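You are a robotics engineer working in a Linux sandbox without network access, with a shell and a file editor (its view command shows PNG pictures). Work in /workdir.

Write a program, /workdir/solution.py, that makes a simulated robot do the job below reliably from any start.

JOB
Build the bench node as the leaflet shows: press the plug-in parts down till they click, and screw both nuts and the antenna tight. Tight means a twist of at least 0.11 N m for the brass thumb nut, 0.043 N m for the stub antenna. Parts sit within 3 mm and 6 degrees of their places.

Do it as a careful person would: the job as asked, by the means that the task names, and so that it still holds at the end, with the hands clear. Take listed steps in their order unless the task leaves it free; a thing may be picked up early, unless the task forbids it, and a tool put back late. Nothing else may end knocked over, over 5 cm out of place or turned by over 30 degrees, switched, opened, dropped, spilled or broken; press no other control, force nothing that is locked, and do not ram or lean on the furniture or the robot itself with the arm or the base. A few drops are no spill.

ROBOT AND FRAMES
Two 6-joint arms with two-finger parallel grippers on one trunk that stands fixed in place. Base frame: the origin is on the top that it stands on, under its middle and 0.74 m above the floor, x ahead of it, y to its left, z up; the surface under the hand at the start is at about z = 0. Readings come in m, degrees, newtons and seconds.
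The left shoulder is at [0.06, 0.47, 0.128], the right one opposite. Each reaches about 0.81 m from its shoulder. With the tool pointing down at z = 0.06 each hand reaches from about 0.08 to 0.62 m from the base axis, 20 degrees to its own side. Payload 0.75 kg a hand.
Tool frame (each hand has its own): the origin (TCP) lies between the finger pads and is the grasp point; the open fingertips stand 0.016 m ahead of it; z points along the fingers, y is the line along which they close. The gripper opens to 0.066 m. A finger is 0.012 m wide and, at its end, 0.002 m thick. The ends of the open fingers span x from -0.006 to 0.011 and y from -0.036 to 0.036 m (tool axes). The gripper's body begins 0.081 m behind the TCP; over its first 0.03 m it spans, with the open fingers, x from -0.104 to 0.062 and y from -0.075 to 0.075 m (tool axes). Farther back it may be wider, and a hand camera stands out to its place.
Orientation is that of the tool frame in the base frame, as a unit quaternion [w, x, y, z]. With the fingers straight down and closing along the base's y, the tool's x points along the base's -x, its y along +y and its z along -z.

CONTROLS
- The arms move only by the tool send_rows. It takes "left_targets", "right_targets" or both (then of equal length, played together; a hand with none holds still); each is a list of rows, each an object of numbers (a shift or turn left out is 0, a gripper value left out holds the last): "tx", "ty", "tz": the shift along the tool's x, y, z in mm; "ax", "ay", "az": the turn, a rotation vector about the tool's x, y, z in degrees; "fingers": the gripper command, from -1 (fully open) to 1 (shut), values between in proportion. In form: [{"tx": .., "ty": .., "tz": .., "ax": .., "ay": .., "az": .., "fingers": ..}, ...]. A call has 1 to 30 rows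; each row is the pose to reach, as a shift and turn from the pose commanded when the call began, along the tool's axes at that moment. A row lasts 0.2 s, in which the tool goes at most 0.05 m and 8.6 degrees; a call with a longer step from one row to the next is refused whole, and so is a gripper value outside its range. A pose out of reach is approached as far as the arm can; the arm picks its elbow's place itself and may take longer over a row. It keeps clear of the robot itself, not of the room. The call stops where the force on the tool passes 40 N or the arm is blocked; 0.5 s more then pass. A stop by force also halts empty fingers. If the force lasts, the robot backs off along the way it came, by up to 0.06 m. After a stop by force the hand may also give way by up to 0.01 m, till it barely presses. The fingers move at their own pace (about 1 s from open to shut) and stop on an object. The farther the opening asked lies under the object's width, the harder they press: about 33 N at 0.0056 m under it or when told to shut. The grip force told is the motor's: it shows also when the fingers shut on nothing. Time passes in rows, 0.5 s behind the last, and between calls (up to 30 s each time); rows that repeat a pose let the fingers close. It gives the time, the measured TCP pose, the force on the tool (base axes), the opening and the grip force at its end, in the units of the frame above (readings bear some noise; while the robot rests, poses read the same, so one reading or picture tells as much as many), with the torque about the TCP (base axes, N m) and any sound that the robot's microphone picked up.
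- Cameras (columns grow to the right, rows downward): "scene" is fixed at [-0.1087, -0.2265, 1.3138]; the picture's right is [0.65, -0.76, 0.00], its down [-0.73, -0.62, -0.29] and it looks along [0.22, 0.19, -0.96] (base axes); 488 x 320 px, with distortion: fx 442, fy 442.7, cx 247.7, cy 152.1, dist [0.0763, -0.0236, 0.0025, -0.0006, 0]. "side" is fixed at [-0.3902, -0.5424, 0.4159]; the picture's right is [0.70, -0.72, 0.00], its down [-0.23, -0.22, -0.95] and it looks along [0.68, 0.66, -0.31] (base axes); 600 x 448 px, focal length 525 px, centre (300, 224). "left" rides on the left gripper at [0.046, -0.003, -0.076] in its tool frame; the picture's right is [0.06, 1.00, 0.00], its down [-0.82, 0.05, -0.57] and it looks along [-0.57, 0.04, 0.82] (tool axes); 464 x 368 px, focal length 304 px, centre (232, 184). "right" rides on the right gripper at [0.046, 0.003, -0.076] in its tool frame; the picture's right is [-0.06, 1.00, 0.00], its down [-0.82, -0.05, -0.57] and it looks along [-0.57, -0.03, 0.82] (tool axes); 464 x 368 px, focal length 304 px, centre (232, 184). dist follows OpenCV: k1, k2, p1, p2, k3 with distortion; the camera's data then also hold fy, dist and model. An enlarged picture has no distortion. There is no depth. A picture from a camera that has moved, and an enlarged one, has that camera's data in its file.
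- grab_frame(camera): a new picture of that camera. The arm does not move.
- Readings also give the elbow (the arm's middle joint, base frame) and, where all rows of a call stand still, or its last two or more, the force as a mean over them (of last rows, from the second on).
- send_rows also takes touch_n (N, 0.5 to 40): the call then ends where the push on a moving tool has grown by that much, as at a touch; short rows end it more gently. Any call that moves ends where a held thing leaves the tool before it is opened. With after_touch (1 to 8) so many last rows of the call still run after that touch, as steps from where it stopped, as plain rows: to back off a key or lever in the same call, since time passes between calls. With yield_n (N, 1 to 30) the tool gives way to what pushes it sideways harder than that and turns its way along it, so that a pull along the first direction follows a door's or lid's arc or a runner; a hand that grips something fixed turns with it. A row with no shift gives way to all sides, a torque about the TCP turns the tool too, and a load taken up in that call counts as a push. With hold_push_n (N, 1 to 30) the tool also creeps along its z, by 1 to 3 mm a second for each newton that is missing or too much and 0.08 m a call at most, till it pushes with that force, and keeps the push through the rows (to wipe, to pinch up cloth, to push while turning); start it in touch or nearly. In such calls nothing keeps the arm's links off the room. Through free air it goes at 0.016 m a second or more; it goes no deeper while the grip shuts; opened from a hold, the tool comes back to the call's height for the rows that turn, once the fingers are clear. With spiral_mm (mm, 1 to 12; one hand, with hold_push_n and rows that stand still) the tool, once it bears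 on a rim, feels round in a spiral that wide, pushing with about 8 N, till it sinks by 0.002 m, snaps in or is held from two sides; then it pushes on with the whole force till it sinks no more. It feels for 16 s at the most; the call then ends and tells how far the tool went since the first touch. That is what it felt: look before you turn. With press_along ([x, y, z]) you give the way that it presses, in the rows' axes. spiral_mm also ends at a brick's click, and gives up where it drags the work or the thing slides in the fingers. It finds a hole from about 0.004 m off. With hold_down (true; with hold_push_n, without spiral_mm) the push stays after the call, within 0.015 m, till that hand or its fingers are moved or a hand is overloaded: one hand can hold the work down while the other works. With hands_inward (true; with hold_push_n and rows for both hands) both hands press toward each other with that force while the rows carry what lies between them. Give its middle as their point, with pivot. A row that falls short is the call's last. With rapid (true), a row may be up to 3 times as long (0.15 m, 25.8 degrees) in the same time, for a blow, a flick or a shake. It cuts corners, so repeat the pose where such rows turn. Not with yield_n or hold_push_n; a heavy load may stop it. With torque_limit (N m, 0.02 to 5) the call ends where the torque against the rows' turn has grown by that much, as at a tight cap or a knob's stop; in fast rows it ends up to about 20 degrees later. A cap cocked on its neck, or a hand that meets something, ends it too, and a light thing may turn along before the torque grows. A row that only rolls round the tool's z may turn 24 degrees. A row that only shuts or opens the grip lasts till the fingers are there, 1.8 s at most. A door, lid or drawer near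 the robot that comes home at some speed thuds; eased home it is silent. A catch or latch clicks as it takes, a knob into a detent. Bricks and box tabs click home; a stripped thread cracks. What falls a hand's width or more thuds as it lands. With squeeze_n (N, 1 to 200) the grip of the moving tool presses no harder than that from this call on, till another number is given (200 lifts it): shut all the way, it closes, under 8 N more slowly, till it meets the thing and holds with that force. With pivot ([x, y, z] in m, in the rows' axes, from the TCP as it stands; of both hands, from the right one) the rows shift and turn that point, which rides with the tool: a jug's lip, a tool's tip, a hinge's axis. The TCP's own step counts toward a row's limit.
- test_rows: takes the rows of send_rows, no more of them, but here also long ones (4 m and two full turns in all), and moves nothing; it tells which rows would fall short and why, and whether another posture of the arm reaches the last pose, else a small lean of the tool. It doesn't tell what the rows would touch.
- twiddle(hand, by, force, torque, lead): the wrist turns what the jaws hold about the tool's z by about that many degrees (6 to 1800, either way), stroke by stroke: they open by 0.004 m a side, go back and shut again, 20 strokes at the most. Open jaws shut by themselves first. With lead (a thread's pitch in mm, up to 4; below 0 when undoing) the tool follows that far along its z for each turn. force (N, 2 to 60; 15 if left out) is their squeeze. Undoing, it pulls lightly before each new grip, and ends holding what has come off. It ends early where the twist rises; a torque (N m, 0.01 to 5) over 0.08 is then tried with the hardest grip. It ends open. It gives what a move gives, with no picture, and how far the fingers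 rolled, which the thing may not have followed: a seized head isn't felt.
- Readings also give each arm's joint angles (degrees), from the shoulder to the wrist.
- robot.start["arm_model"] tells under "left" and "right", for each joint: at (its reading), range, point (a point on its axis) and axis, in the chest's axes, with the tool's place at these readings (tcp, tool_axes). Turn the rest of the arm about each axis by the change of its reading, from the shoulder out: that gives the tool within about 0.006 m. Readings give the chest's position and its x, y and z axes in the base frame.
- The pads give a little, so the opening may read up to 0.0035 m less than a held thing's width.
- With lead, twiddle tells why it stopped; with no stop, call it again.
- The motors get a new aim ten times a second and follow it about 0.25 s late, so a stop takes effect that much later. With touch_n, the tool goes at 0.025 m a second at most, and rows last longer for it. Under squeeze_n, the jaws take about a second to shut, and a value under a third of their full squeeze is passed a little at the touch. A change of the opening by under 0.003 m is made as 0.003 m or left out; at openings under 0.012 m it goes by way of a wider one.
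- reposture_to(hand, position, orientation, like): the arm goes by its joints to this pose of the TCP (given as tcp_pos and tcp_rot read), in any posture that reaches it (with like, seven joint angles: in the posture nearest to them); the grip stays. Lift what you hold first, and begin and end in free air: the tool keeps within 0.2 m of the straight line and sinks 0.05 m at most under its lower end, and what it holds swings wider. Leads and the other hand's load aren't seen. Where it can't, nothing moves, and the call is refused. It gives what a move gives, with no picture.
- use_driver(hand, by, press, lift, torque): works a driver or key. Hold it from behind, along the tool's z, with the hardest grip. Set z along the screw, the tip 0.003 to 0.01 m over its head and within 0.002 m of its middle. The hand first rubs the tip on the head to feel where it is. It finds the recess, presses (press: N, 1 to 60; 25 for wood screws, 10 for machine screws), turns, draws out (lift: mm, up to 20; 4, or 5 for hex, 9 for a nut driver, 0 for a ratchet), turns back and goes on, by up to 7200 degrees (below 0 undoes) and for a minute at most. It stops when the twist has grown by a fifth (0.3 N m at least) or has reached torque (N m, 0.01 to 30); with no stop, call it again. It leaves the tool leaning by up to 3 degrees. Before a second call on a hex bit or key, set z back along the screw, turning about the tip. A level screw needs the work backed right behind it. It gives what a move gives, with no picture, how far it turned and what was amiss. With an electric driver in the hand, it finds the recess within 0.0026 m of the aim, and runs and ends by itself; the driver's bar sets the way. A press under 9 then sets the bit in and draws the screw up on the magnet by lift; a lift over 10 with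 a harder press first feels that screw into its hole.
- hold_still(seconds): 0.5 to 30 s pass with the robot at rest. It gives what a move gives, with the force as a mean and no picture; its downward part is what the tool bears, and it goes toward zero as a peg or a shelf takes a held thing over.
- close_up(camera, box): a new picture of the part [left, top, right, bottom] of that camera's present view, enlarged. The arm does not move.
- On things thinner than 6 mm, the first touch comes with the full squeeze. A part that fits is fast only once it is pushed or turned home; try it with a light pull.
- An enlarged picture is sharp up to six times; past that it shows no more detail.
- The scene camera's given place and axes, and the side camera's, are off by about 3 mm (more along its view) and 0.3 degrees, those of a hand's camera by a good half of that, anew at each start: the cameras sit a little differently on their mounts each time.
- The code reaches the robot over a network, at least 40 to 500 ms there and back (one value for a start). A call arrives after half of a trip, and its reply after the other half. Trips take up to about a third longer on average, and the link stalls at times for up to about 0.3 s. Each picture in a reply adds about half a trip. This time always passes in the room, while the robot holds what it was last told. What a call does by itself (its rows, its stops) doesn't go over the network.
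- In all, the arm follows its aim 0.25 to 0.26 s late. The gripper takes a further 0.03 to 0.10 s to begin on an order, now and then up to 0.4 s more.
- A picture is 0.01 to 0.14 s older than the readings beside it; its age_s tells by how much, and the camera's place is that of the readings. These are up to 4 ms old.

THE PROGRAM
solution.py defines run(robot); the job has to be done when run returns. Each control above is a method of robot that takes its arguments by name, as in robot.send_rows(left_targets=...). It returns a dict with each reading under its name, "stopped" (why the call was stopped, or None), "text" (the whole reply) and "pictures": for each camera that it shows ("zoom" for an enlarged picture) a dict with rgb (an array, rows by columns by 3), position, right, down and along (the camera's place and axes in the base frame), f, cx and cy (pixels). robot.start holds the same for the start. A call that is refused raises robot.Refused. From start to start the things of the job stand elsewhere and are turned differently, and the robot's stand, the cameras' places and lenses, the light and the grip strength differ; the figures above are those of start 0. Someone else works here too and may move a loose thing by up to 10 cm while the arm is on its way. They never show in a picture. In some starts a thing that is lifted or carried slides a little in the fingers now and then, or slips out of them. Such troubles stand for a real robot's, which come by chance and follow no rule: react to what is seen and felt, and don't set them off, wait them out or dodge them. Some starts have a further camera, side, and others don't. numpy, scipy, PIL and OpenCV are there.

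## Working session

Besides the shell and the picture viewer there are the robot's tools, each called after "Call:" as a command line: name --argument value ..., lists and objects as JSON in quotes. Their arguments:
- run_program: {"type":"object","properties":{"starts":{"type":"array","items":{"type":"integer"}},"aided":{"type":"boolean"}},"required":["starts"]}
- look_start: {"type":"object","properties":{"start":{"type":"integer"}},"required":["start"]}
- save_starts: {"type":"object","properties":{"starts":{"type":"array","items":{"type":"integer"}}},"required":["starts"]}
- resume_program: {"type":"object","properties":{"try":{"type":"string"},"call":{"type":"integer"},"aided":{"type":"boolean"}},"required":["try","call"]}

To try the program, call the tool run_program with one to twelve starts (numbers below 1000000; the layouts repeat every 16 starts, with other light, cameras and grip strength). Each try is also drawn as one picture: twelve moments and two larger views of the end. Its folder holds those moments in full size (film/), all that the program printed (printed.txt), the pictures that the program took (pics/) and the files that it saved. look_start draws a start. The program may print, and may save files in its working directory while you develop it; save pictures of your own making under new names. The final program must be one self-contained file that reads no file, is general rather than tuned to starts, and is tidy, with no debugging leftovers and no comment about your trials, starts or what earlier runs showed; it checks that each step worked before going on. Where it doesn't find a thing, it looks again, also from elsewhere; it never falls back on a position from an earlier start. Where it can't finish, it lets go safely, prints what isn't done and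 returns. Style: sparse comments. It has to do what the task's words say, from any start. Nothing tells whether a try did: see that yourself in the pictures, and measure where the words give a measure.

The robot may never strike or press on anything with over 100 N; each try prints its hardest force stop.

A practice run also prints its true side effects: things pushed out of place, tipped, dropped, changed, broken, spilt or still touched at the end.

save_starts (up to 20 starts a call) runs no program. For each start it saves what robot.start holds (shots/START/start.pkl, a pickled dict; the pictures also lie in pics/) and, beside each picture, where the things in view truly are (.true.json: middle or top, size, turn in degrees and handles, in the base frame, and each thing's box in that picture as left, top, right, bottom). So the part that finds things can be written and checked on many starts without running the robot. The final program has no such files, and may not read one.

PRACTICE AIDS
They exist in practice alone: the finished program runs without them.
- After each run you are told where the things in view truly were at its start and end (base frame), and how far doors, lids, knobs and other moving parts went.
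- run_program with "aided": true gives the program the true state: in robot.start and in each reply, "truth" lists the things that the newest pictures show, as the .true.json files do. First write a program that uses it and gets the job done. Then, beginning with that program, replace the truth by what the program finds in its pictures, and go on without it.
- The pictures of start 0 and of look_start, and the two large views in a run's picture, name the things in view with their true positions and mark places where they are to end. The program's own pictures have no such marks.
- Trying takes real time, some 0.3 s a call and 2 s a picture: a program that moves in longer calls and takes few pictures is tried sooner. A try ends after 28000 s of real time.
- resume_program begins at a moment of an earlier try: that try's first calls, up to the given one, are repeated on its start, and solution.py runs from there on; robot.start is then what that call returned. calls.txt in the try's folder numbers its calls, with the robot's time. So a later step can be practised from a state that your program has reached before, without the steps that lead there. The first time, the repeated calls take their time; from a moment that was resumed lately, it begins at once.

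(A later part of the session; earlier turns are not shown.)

```bash
cd /workdir && ls && wc -l src/* && free -m && nproc && cat build.py && cat dev/main.py
```

```text
build.py
dev
layouts
lg.sh
mont.py
old
pics
runs
shots
solution.py
src
start0
truthtab.py
    81 src/a_geom.py
    55 src/b_kin.py
   155 src/c_shape.py
   229 src/d_parts.py
   336 src/e_vision.py
   244 src/f_arm.py
   222 src/g_plan.py
    45 src/h_sight.py
   111 src/h_zfind.py
   212 src/i_bench.py
   216 src/j_fitting.py
   192 src/k_job.py
  2098 total
               total        used        free      shared  buff/cache   available
Mem:            3984         336        3414          13         470        3648
Swap:              0           0           0
2
import glob,sys
src=''.join(open(f).read() for f in sorted(glob.glob('/workdir/src/*.py')))
if sys.argv[1:]==['final']:
    src=''.join(l for l in src.splitlines(True) if not l.rstrip().endswith('#D')).rstrip()+'\n'
else:
    opts=dict(a.split('=') for a in sys.argv[1:] if '=' in a)
    src+=f"RESUME={opts['resume'].split(':') if 'resume' in opts else None}\nLAST={opts.get('last',12)}\nSKIP=[{opts.get('skip','')}]\nSWEEP={opts.get('sweep',0)}\n"
    src+=''.join(open(f'/workdir/dev/{n}.py').read()+'\n' for n in ['debug']+[a for a in sys.argv[1:] if '=' not in a])
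open('/workdir/solution.py','w').write(src)
def show_ground(job):
    h=job.relief().heights; im=np.dstack([np.clip(job.ground*4,0,255),np.clip(h*5,0,255)*(h>job.ground),np.clip(h*5,0,255)*(h>job.ground)]).astype(np.uint8)
    _save(im[100:700,200:1300][::-1,::-1].copy(),'ground')
def print(*a): pass
def run(robot):
    try:
        if RESUME: job=restore(robot,f'/workdir/runs/{RESUME[0]}/state_{RESUME[1]}.pkl'); first=int(RESUME[1])
        else:
            job=Job(Proxy(robot)); first=0
            if not job.persist(job.prepare,3): raise Trouble('no start')
        for n,step in list(enumerate(STEPS))[first:LAST]:
            if n in SKIP: continue
            checkpoint(job,n); note('=====',step.kind.name)
            if not job.fit(step): note('GAVE UP',step.kind.name); break
        else: note('ALL DONE')
        job.persist(job.retire,4)
    except Exception: note('CRASH',traceback.format_exc())
```

```bash
cd /workdir && cat src/a_geom.py src/b_kin.py src/c_shape.py src/d_parts.py
```

```text
"""Builds the bench node. Lengths are in mm, angles in degrees, poses are 4 x 4 matrices."""
import functools
import itertools

import cv2
import numpy as np
from scipy.ndimage import maximum_filter
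from scipy.spatial import ConvexHull, cKDTree
from scipy.spatial.transform import Rotation

# ---------------------------------------------------------------- geometry

X, Y, Z = np.eye(3)
DOWN = np.diag([-1.0, 1.0, -1.0])
norm = np.linalg.norm


def unit(v):
    return v / (norm(v, axis=-1, keepdims=True) + 1e-12)


def rot(vector):
    return cv2.Rodrigues(np.radians(np.asarray(vector, float)))[0]


def rotvec(R):
    return np.degrees(Rotation.from_matrix(R[:3, :3]).as_rotvec())


def pose(R=None, p=(0, 0, 0)):
    T = np.eye(4)
    if R is not None:
        T[:3, :3] = R
    T[:3, 3] = p
    return T


def shift(x=0.0, y=0.0, z=0.0):
    return pose(None, (x, y, z))


def turn(vector):
    return pose(rot(vector))


def inv(T):
    return pose(T[:3, :3].T, -T[:3, :3].T @ T[:3, 3])


def apply(T, points):
    return np.asarray(points, float) @ T[:3, :3].T + T[:3, 3]


def angle(a, b):
    return np.degrees(np.arccos(np.clip(unit(a) @ unit(b), -1, 1)))


def wrap(a):
    return (a + 180.0) % 360.0 - 180.0


def heading(v):
    return np.degrees(np.arctan2(v[1], v[0]))


def swing(a, b):
    """The shortest rotation that takes direction a to direction b."""
    axis = np.cross(a, b)
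    if norm(axis) < 1e-9:
        axis = np.cross(a, X if abs(unit(a)[0]) < 0.9 else Y)
    return rot(unit(axis) * angle(a, b))


def blend(A, B, share):
    return pose(rot(rotvec(B[:3, :3] @ A[:3, :3].T) * share) @ A[:3, :3], A[:3, 3] + share * (B[:3, 3] - A[:3, 3]))


def gap(A, B):
    return norm(A[:3, 3] - B[:3, 3]), norm(rotvec(A[:3, :3] @ B[:3, :3].T))


# ---------------------------------------------------------------- kinematics

SIDE = {"left": 1, "right": -1}
JOINT_AXES = np.array([Z, Y, Y, X, Y, X])
LINKS = np.array([[0, 0, 0], [59.55, 0, 300], [200, 0, 0], [100, 0, 0], [104.7, 0, 0], [95, 0, 0]])
FLANGE = np.array([[0, 0, 1], [0, 1, 0], [-1, 0, 0.0]])
# Narrower than the joints' ranges where the arm would meet the robot or stretch its elbow or wrist.
LIMITS = {"left": np.array([[-76, 30], [-90, 70], [30, 150], [-150, 150], [8, 126], [-175, 175.0]]),
          "right": np.array([[-30, 76], [-90, 70], [30, 150], [-150, 150], [8, 126], [-175, 175.0]])}


def shoulder(side):
    return np.array([60.0, 470.0 * SIDE[side], 128.0])


def chain(side, q):
    """The tool's pose, and a point on and the direction of each joint's axis."""
    p, R, points, axes = shoulder(side), np.eye(3), [], []
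    for j in range(6):
        points.append(p)
        axes.append(R @ JOINT_AXES[j])
        R = R @ rot(JOINT_AXES[j] * (q[j] - (90 if j == 2 else 0)))
        p = p + R @ LINKS[j]
    return pose(R @ FLANGE, p), np.array(points), np.array(axes)


def jacobian(side, q, point):
    """The shift of a point that rides on the tool, and the tool's turn, for one degree of each joint."""
    _, points, axes = chain(side, q)
    return np.r_[np.radians(np.cross(axes, point - points)).T, axes.T]


def solve_joints(side, T):
    """Joint angles for a pose or a stack of poses, with the elbow up and the wrist unflipped.

    A pose out of reach gives the nearest one, with the elbow past its limit."""
    wrist = T[..., :3, 3] - T[..., :3, 2] * LINKS[4:, 0].sum() - shoulder(side)
    upper, fore = norm(LINKS[1]), LINKS[2:4, 0].sum()
    span = np.clip(norm(wrist, axis=-1), 60, upper + fore - 3)
    crook = np.arctan2(LINKS[1, 0], LINKS[1, 2])
    swivel = np.arctan2(wrist[..., 1], wrist[..., 0])
    lift = np.arccos(unit(wrist)[..., 2]) - np.arccos((upper ** 2 + span ** 2 - fore ** 2) / (2 * upper * span)) - crook
    bend = np.pi + crook - np.arccos((upper ** 2 + fore ** 2 - span ** 2) / (2 * upper * fore))
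    c, s, cp, sp = np.cos(swivel), np.sin(swivel), np.sin(lift + bend), -np.cos(lift + bend)
    forearm = np.stack([c * cp, s * cp, -sp, -s, c, 0 * c, c * sp, s * sp, cp], -1).reshape(c.shape + (3, 3))
    M = forearm @ T[..., :3, :3] @ FLANGE.T
    return np.degrees(np.stack([swivel, lift, bend, np.arctan2(M[..., 1, 0], -M[..., 2, 0]),
                                np.arccos(np.clip(M[..., 0, 0], -1, 1)), np.arctan2(M[..., 0, 1], M[..., 0, 2])], -1))


def joint_room(side, q):
    """How far each joint is from its nearer limit."""
    return np.minimum(q - LIMITS[side][:, 0], LIMITS[side][:, 1] - q)


# ---------------------------------------------------------------- shapes

# Colour under the light that gives the bench its own, and how far that colour can be trusted.
PAINTS = {
    "bench": ((100, 135, 172), 1.0), "metal": ((205, 207, 208), 0.2), "white": ((225, 225, 220), 0.6),
    "black": ((38, 38, 40), 0.9), "grey": ((135, 138, 145), 0.6), "brass": ((190, 155, 45), 0.8),
    "pcb": ((48, 125, 62), 0.9), "navy": ((42, 46, 84), 0.8), "red": ((195, 45, 50), 1.0),
    "orange": ((225, 112, 45), 1.0), "green": ((45, 160, 100), 1.0), "hole": ((60, 70, 80), 0.0),
    "slate": ((78, 78, 82), 0.8), "finger": ((25, 25, 25), 0.9),
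}
PAINT = {name: i for i, name in enumerate(PAINTS)}
COLOUR = np.array([c for c, _ in PAINTS.values()], np.float32)
TRUST = np.array([t for _, t in PAINTS.values()])


class Solid:
    """A convex piece. Only edges with weight are matched in pictures."""

    def __init__(self, points, paint, fillet=0.0, weight=1.0):
        hull = ConvexHull(np.asarray(points, float))
        self.paint, self.corners = PAINT[paint], hull.points[hull.vertices]
        normals = hull.equations[:, :3]
        self.planes = hull.equations[np.unique(hull.equations.round(5) + 0.0, axis=0, return_index=True)[1]]
        i, k = np.nonzero(hull.neighbors > np.arange(len(normals))[:, None])
        j = hull.neighbors[i, k]
        ends = [hull.points[hull.simplices[i, (k + n) % 3]] for n in (1, 2)]
        edges = np.c_[ends[0], ends[1], normals[i], normals[j], np.tile([fillet, weight], (len(i), 1))]
        keep = ((normals[i] * normals[j]).sum(1) < 0.9999) & (norm(ends[0] - ends[1], axis=1) > 0.1)
        if np.ptp(self.corners, axis=0).min() < 0.1:
            thin = np.ptp(self.corners, axis=0).argmin()
            keep &= ends[0][:, thin] > self.corners[:, thin].mean()
        self.edges = edges[keep & (weight > 0)]

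    def moved(self, T):
        other = object.__new__(Solid)
        R = T[:3, :3]
        other.paint, other.corners = self.paint, apply(T, self.corners)
        normals = self.planes[:, :3] @ R.T
        other.planes = np.c_[normals, self.planes[:, 3] - normals @ T[:3, 3]]
        e = self.edges
        other.edges = np.c_[apply(T, e[:, :3]), apply(T, e[:, 3:6]), e[:, 6:9] @ R.T, e[:, 9:12] @ R.T, e[:, 12:]]
        return other


def moved(solids, T):
    return [s.moved(T) for s in solids]


def corners(solids):
    return np.concatenate([s.corners for s in solids])


def layer(outline, z):
    return [(x, y, z) for x, y in outline]


def rect(x, y, sx, sy):
    return [(x + i * sx / 2, y + j * sy / 2) for i, j in ((-1, -1), (1, -1), (1, 1), (-1, 1))]


def circle(x, y, r, n=24):
    r *= 1 + 3.3 / n ** 2
    return [(x + r * np.cos(a), y + r * np.sin(a)) for a in np.arange(n) * 2 * np.pi / n]


def prism(outline, z0, z1, paint, **kw):
    return Solid(layer(outline, z0) + layer(outline, z1), paint, **kw)


def box(x, y, sx, sy, z0, z1, paint, **kw):
    return prism(rect(x, y, sx, sy), z0, z1, paint, **kw)


def lathe(x, y, profile, paint, **kw):
    return Solid([p for r, z in profile for p in layer(circle(x, y, r), z)], paint, **kw)


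def rod(x, y, r, z0, z1, paint, **kw):
    return lathe(x, y, [(r, z0), (r, z1)], paint, **kw)


def decal(outline, z, paint, **kw):
    return prism(outline, z, z + 0.02, paint, **kw)


def socket(x, y, sx, sy, wall, lead, z0, z1, paint):
    """Four walls with a lead-in round an opening of sx by sy."""
    rings = [(rect(x, y, sx + 2 * grow, sy + 2 * grow), z)
             for grow, z in ((0, z0), (0, z1 - lead), (lead, z1), (wall, z1), (wall, z0))]
    return [Solid([(*ring[k % 4], z) for ring, z in rings for k in (i, i + 1)], paint) for i in range(4)]


def cast(solids, eye, rays):
    """Where rays from the eye first meet the solids: distance (in ray lengths), paint, normal, solid."""
    depth, paint = np.full(len(rays), np.inf), np.zeros(len(rays), int)
    normal, which = np.zeros((len(rays), 3)), np.full(len(rays), -1)
    if not len(rays):
        return depth, paint, normal, which
    frame = swing(unit(rays).mean(0), Z)
    seen = rays @ frame.T
    u, v = seen[:, 0] / seen[:, 2], seen[:, 1] / seen[:, 2]
    for n, solid in enumerate(solids):
        c = (solid.corners - eye) @ frame.T
        if c[:, 2].min() > 1:
            (u0, v0), (u1, v1) = (c[:, :2] / c[:, 2:]).min(0), (c[:, :2] / c[:, 2:]).max(0)
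            near = np.flatnonzero((u >= u0) & (u <= u1) & (v >= v0) & (v <= v1))
        else:
            near = np.arange(len(rays))
        if not len(near):
            continue
        slope = rays[near] @ solid.planes[:, :3].T + 1e-12
        t = -(solid.planes[:, :3] @ eye + solid.planes[:, 3]) / slope
        entries = np.where(slope < 0, t, -np.inf)
        face = entries.argmax(1)
        enter = entries[np.arange(len(near)), face]
        hit = (enter < np.where(slope > 0, t, np.inf).min(1)) & (enter > 0) & (enter < depth[near])
        at = near[hit]
        depth[at], paint[at], normal[at], which[at] = enter[hit], solid.paint, solid.planes[face[hit], :3], n
    return depth, paint, normal, which


def outline(solids, eye, pixel, others=(), spacing=5.0):
    """Points on the edges that show from the eye, with their direction, weight and the paints beside them."""
    e = np.concatenate([np.c_[s.edges, np.full(len(s.edges), n)] for n, s in enumerate(solids)])
    facing = [(e[:, k:k + 3] * (eye - e[:, :3])).sum(1) > 0 for k in (6, 9)]
    rim = facing[0] != facing[1]
    keep = rim | (facing[0] & ((e[:, 6:9] * e[:, 9:12]).sum(1) < 0.87))
    e, rim = e[keep], rim[keep]
    along = e[:, 3:6] - e[:, :3]
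    length = norm(np.cross(along, unit(e[:, :3] - eye)), axis=1) / (pixel * spacing)
    count = np.maximum(np.round(length), 1).astype(int)
    k = np.repeat(np.arange(len(e)), count)
    share = (np.arange(len(k)) - np.repeat(np.cumsum(count) - count, count) + 0.5) / count[k]
    points, along, e, rim = e[k, :3] + along[k] * share[:, None], unit(along[k]), e[k], rim[k]
    weight = e[:, 13] * np.minimum(length / count, 1.3)[k]
    across = unit(np.cross(points - eye, along))
    mitre = e[:, 6:9] + e[:, 9:12]
    flip = np.where((across * mitre).sum(1) < 0, -1, 1)[:, None]
    across, along = across * flip, along * flip
    probes = np.r_[points - across * pixel * 0.6, points + across * pixel * 0.6]
    depth, paint, normal, which = cast(list(solids) + list(others), eye, probes - eye)
    n = len(points)
    depth = (np.minimum(depth, 9.0) - 1) * norm(probes - eye, axis=1)
    shown = ((depth > -0.5 - 2.5 * pixel) | (which == np.tile(e[:, 14], 2))).reshape(2, n).all(0)
    contrast = paint[:n] != paint[n:]
    shaded = ((normal[:n] * normal[n:]).sum(1) < 0.87) | (np.abs(depth[:n] - depth[n:]) > 1 + 5 * pixel)
    fillet = e[:, 12:13]
    points = points + fillet * (np.where(rim[:, None], across, unit(mitre))
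                                - mitre / (1 + (e[:, 6:9] * e[:, 9:12]).sum(1))[:, None])
    dark = np.maximum(COLOUR[paint[:n]], COLOUR[paint[n:]]).max(1) < 50
    weight = weight * np.where(dark, 0.2, np.where(contrast, 1.0, np.where(fillet[:, 0] > 0, 0.3, 0.5)))
    keep = shown & (contrast | shaded) & (which[:n] < len(solids))
    return points[keep], across[keep], weight[keep], paint[:n][keep], paint[n:][keep]


# ---------------------------------------------------------------- the hand and the parts

PAD = np.array([3.0, 0.0, 11.0])
AXLE = np.array([0.7, 0.0, 11.0])
WIDEST = 66.0


def finger_section(z):
    """The span of a finger along the tool's x and, from the opening outward, along its y."""
    back = max(16 - z, 0)
    return (-1.4 - 0.36 * back, 8.5 + 0.218 * back), (0.099 * back, min(1.5 + 0.372 * back, 26))


def finger_solids(width):
    wedge = [(x, y, z) for z in (16, -42) for x, y in itertools.product(*finger_section(z))]
    root = [(x, y, z) for x, z in ((-22, -42), (23, -42), (29, -52), (29, -64), (-27, -64)) for y in (5.5, 27)]
    return [Solid((np.array(points) + Y * width / 2) * [1, side, 1], "finger", weight=weight)
            for points, weight in ((wedge, 1), (root, 0)) for side in (1, -1)]


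def finger_points(width):
    points = []
    for z in (16, 13, 9, 5, 0, -6, -13, -21, -30, -41, -53):
        xs, ys = finger_section(z)
        points += [(x, side * (y + width / 2), z) for x in np.linspace(*xs, 3 if z > -9 else 5)
                   for y in ys for side in (1, -1)]
    return np.array(points)


def block_points(x0, x1, y, z0, z1):
    spans = [np.linspace(a, b, int((b - a) / 26) + 2) for a, b in ((x0, x1), (-y, y), (z0, z1))]
    return np.array(list(itertools.product(*spans)))


BODY = np.r_[block_points(-24, 24, 75, -96, -71), block_points(-104, -60, 25, -117, -92),
             block_points(-122, -97, 25, -140, -115), block_points(35, 58, 10, -95, -74),
             block_points(-36, 36, 36, -150, -150), block_points(-45, 45, 45, -230, -190)]


def spins(n):
    return [turn(Z * 360.0 * k / n) for k in range(n)]


class Kind:
    """A kind of thing: its shape, the ways it can lie, and the ways the fingers can take it.

    lies: turns from upright, each with what it costs to put the thing down so (None: never).
    pinches: a point for the pads' middle, the line along which they close, the width there and a cost."""

    def __init__(self, name, paint, solids, symmetry=None, lies=(), pinches=(), pad=PAD):
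        self.name, self.paint, self.solids, self.pad = name, PAINT[paint], solids, pad
        self.symmetry = np.array(symmetry or [np.eye(4)])
        self.round = len(self.symmetry) > 12
        points = corners(solids)
        self.hull = points[ConvexHull(points).vertices]
        self.middle = (points.min(0) + points.max(0)) / 2
        self.radius = norm(self.hull - self.middle, axis=1).max()
        self.lies = [(rot(vector), cost) for vector, cost in lies or [(0 * Z, 0)]]
        self.grips = [grip for pinch in pinches for grip in self.grips_at(*pinch)]

    def touches(self, points):
        return any(((points @ s.planes[:, :3].T + s.planes[:, 3]).max(1) < 0.4).any() for s in self.solids)

    def grips_at(self, point, axis, width, cost):
        fingers = [finger_points(min(width + play, WIDEST)) for play in (1.5, 7, 11, 15, 19, 23)]
        for side, lean, back in itertools.product((1, -1), np.arange(-180, 180, 7.5), (0, 2.5)):
            along = rot(axis * lean) @ np.roll(axis, 1)
            R = np.c_[np.cross(axis * side, along), axis * side, along]
            G = pose(R, point - R @ self.pad - back * along)
            free = next((n for n, points in enumerate(fingers) if self.touches(apply(G, points))), len(fingers))
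            if free > 1:
                yield Grip(G, np.array(point, float), width, width + max(4 * free - 4, 7), cost + 0.15 * back)

    def attitudes(self):
        """Each lie at each heading, without those that look alike."""
        found = []
        for (R, _), yaw in itertools.product(self.lies, range(0, 360, 12)):
            twins = rot(Z * yaw) @ R @ self.symmetry[:, :3, :3]
            if not found or np.tensordot(twins, np.array(found), ((1, 2), (1, 2))).max() < 2.965:
                found.append(twins[0])
        return found

    def resting(self, R, x, y, level=0.0):
        """The pose turned by R whose middle is over x, y and that stands on the given level."""
        p = np.array([x, y, 0.0]) - R @ self.middle
        return pose(R, (p[0], p[1], level - (self.hull @ R[2]).min()))


class Grip:
    """The tool's pose in the thing's frame, and how far the fingers may open there."""

    def __init__(self, G, point, width, widest, cost):
        self.G, self.point, self.width, self.widest, self.cost = G, point, width, min(widest, WIDEST), cost


THICK, BOSS, STUD = 1.6, 13.0, 43.4
CLICK = (8, 14, 20, 26, 31)
STUDS = ((-45, -22), (13, -22))
SIDES = [(Y * 90, 0.3), (Y * -90, 0.3), (X * 90, 0.4), (X * -90, 0.4), (X * 180, 0.3)]


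def make_chassis():
    solids = [box(0, 0, 134.6, 78.8, 0, 2.1, "black", weight=0.3), box(0, 0, 135, 79.1, 2.1, 5.2, "metal", fillet=0.7),
              box(0, 0, 117.7, 65.7, 5.2, 8.2, "metal", fillet=0.7, weight=0.5),
              box(-57.5, 0, 3, 65.9, 8.2, 30.1, "metal", fillet=0.7, weight=0.5),
              box(57.4, 0, 3, 65.9, 8.2, 14.1, "metal", fillet=0.7, weight=0.4), box(44.5, 0, 4.8, 51.7, 8.2, 13.1, "metal")]
    for x, y in STUDS:
        solids += [rod(x, v, 5, 8, BOSS, "metal") for v in (y, -y)]
        solids += [rod(x, y, 2.3, BOSS, 31.5, "metal"), lathe(x, y, [(2.5, 31.5), (2.5, STUD - 1.8), (1.5, STUD)], "metal"),
                   lathe(x, -y, [(2.2, BOSS), (2.2, 15.3), (0.9, 17.5)], "metal", weight=0.5)]
    return Kind("chassis", "metal", solids, pinches=[((-57.5, 0, 20), X, 3, 0), ((13, -22, 24), X, 4.6, 1.0)])


def make_computer():
    solids = [box(0, 0, 104, 58, -THICK, 0, "pcb"), box(-16, -2, 14, 14, 0, 1.6, "metal"),
              box(42.8, -18, 19.7, 15.6, 0, 13.3, "metal"), box(43.5, 1, 18.3, 13.7, 0, 15.4, "metal"),
              box(43.5, 19, 18.3, 13.7, 0, 15.4, "metal"), box(13.8, -0.4, 9.4, 9.4, 0, 1.3, "slate", weight=0.5),
              decal(rect(-16, 21, 37, 7), 0, "black", weight=0)]
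    solids += [decal(circle(x, v, 3), 0, "hole") for x, y in STUDS for v in (y, -y)]
    solids += socket(-16, -2, 28.7, 20.6, 1.9, 0.8, 0, 4.6, "black") + socket(-16, 21, 37, 7, 1.9, 0.9, 0, 9, "black")
    return Kind("computer board", "pcb", solids, lies=[(0 * Z, 1.0), (Y * 90, 3.0), (Y * 176, None)],
                pinches=[((3, 0, -2.5), Y, 58, 0), ((-16, -2, 5.7), X, 32.5, 0.8), ((-16, 21, 6), X, 40.8, 0.6)])


def make_controller():
    solids = [box(0, 0, 104, 58, -THICK, 0, "navy"), box(-16, 21, 36.1, 6, -18.8, -THICK, "black"),
              box(-45, 20, 7.8, 7.8, 0, 4.6, "brass"), rod(-45, 20, 2.1, 4.6, 12, "brass")]
    solids += [decal(circle(x, y, 3), 0, "hole") for x, y in STUDS]
    solids += socket(-15, 5, 26.5, 20.5, 2.25, 1, 0, 5, "grey") + socket(19, 13, 12.4, 20.4, 1.9, 1, 0, 5.1, "red")
    solids += socket(44, 13, 9.4, 20.5, 1.85, 1, 0, 7, "green") + socket(44, -15, 9.4, 15.4, 1.85, 1, 0, 7, "orange")
    return Kind("controller board", "navy", solids, lies=[(X * 21, 0), (0 * Z, None)],
                pinches=[((-15, 5, 5.7), Y, 25, 0), ((-15, 5, 5.7), X, 31, 0.3)])


def make_plug(name, paint, poles):
    length = 1.6 + 5 * poles

    def tongue(less):
        a, b = 4.45 - less, length / 2 - 0.9 - less
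        return [(-a, -b), (a, -b), (a, b - 3), (a - 3, b), (-a, b)]

    solids = [box(0, 0, 12, length, 7.4, 22, paint, fillet=0.5),
              Solid(layer(tongue(0.85), 0) + layer(tongue(0), 1.2) + layer(tongue(0), 7.4), paint)]
    for y in (np.arange(poles) - (poles - 1) / 2) * 4.95:
        solids += [box(6.01, y, 0.02, 3.35, 9.4, 15.3, "hole"), decal(circle(0, y, 1.7, 8), 22, "grey", weight=0.4)]
    return Kind(name, paint, solids, lies=[(0 * Z, 0)] + SIDES,
                pinches=[((0, 0, 15), Y, length, 0), ((0, 0, 15), X, 12, 0), ((0, 0, 11), Z, 22, 0.3)])


def make_fan():
    solids = [box(0, 0, 36, 36, 5.5, 19, "black", fillet=0.3), box(0, 0, 26, 20, 0, 5.5, "black"),
              decal(circle(0, 0, 6.2), 19.02, "white", weight=0.5),
              decal([(17.4, 17.4), (9.9, 17.4), (17.4, 9.9)], 19, "white"),
              decal(circle(0, 0, 14.65, 16), 18.99, "finger", weight=0.5)]
    return Kind("fan", "black", solids, lies=[(0 * Z, 0)] + SIDES,
                pinches=[((0, 0, 13), Y, 36, 0), ((0, 0, 13), X, 36, 0), ((0, 0, 9.5), Z, 19, 0.3)])


def make_radio():
    solids = [box(0, 0, 16, 24, 5.2, 17.3, "red", fillet=0.6), box(0, -3.3, 13, 14.5, 17.3, 19, "metal"),
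              box(0, 0, 11.8, 19.8, 0, 5.2, "black")]
    return Kind("radio", "red", solids, lies=[(0 * Z, 0)] + SIDES,
                pinches=[((0, 0, 12.5), Y, 24, 0), ((0, 0, 12.5), X, 16, 0), ((0, 0, 9.5), Z, 19, 0.3)])


def make_cooler():
    solids = [box(0, 0, 28, 20, 0, 4, "metal")] + [box((i - 3.5) * 3.8, 0, 1.4, 20, 4, 16, "metal") for i in range(8)]
    return Kind("cooler", "metal", solids, spins(2), [(0 * Z, 0), (Y * 90, 0.4), (X * 90, 0.3), (X * 180, 0.3)],
                [((0, 0, 10), Y, 20, 0), ((0, 0, 10), X, 28, 0), ((0, 0, 8), Z, 16, 0.3)])


def make_spacer():
    solids = [rod(0, 0, 6, 0, 20, "white")] + [decal(circle(0, 0, 2.65), z, "hole") for z in (-0.02, 20)]
    return Kind("spacer", "white", solids, spins(18) + [shift(z=20) @ turn(X * 180) @ S for S in spins(18)],
                [(0 * Z, 0), (Y * 90, 1.5)], [((0, 0, 10), Y, 12, 0), ((0, 0, 10), Z, 20, 0.5)])


def make_nut():
    solids = [rod(0, 0, 10, 7.3, 15, "brass"), rod(0, 0, 5.3, 0, 7.3, "brass")]
    solids += [decal(circle(0, 0, 2.65), z, "black") for z in (-0.02, 15)]
    return Kind("nut", "brass", solids, spins(18), [(0 * Z, 0), (Y * 90, 1.5), (X * 180, 0.3), (Y * 57, None)],
                [((0, 0, 10), Y, 20, 0), ((0, 0, 7.5), Z, 15, 0.5)], AXLE)


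def make_antenna():
    solids = [rod(0, 0, 6, 0, 7.9, "brass"), lathe(0, 0, [(6, 7.9), (4.75, 46.1), (3.2, 49)], "black")]
    return Kind("antenna", "black", solids, spins(18), [(0 * Z, 0.5), (Y * 91.5, 1.0)],
                [((0, 0, 27), Y, 10.8, 0)], AXLE)


CHASSIS, COMPUTER, CONTROLLER, COOLER = make_chassis(), make_computer(), make_controller(), make_cooler()
ORANGE, GREEN = make_plug("three-pole plug", "orange", 3), make_plug("four-pole plug", "green", 4)
FAN, RADIO, SPACER, NUT, ANTENNA = make_fan(), make_radio(), make_spacer(), make_nut(), make_antenna()
REST = Kind("board rest", "slate", [box(0, 0, 102, 48, 0, 4, "slate")]
            + [box(x, 0, 8, 48, 4, 22, "slate") for x in (-44, 44)], spins(2))
PEG_XS = (-78, -39, 0, 39, 78)
PEGS = Kind("peg block", "slate", [box(0, 0, 192, 40, 0, 8, "slate")]
            + [rod(x, 0, 2, 8, 16, "metal", weight=0.3) for x in PEG_XS], spins(2))


class Step:
    """A part's seat on a base and the pushes or the twist that make it fast.

    depth: from the rim to the seat. give: how far it sinks in without force, as far as that is tried.
    foot: where it first meets the rim. top: where fingertips may press on it.
    drop: how far over the seat it may be let go. home: how far over the seat it may be seen in the end."""

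    def __init__(self, kind, base, place, depth, give, forces=CLICK, twist=0.0, foot=(0, 0, 0), top=None, drop=0.0, home=1.3):
        self.kind, self.base, self.seat, self.depth, self.give = kind, base, shift(*place), depth, give
        self.forces, self.twist, self.foot, self.drop, self.home = forces, twist, np.array(foot, float), drop, home
        self.top = top or (0, 0, kind.hull[:, 2].max())


LOWER, UPPER = BOSS + THICK, BOSS + 2 * THICK + 20
BOARDS, REST_TOP = (COMPUTER, CONTROLLER), 22.0
BETWEEN = (-16, -22, 0)
STEPS = [Step(COMPUTER, CHASSIS, (0, 0, LOWER), STUD - BOSS, 4, (7,), 0, BETWEEN, (-16, -2, 1.6), drop=2.5, home=1.6),
         Step(COOLER, COMPUTER, (-16, -2, 1.6), 3, 1.6),
         *[Step(SPACER, CHASSIS, (x, y, LOWER), STUD - LOWER, 4, (), drop=7, home=9) for x, y in STUDS],
         Step(CONTROLLER, CHASSIS, (0, 0, UPPER), STUD - UPPER + THICK, 4, (10, 20, 28), 0, BETWEEN, (-16, 23, 0)),
         *[Step(NUT, CHASSIS, (x, y, UPPER), STUD - UPPER, 1.9, (), 0.11, home=2) for x, y in STUDS],
         Step(ORANGE, CONTROLLER, (44, -15, 0), 7, 1.8),
         Step(GREEN, CONTROLLER, (44, 13, 0), 7, 1.8),
         Step(RADIO, CONTROLLER, (19, 13, 0), 5, 2.2),
         Step(FAN, CONTROLLER, (-15, 5, 0), 5, 2.2),
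         Step(ANTENNA, CONTROLLER, (-45, 20, 4.6), 7.4, 1.9, (), 0.043, home=2.5)]
```

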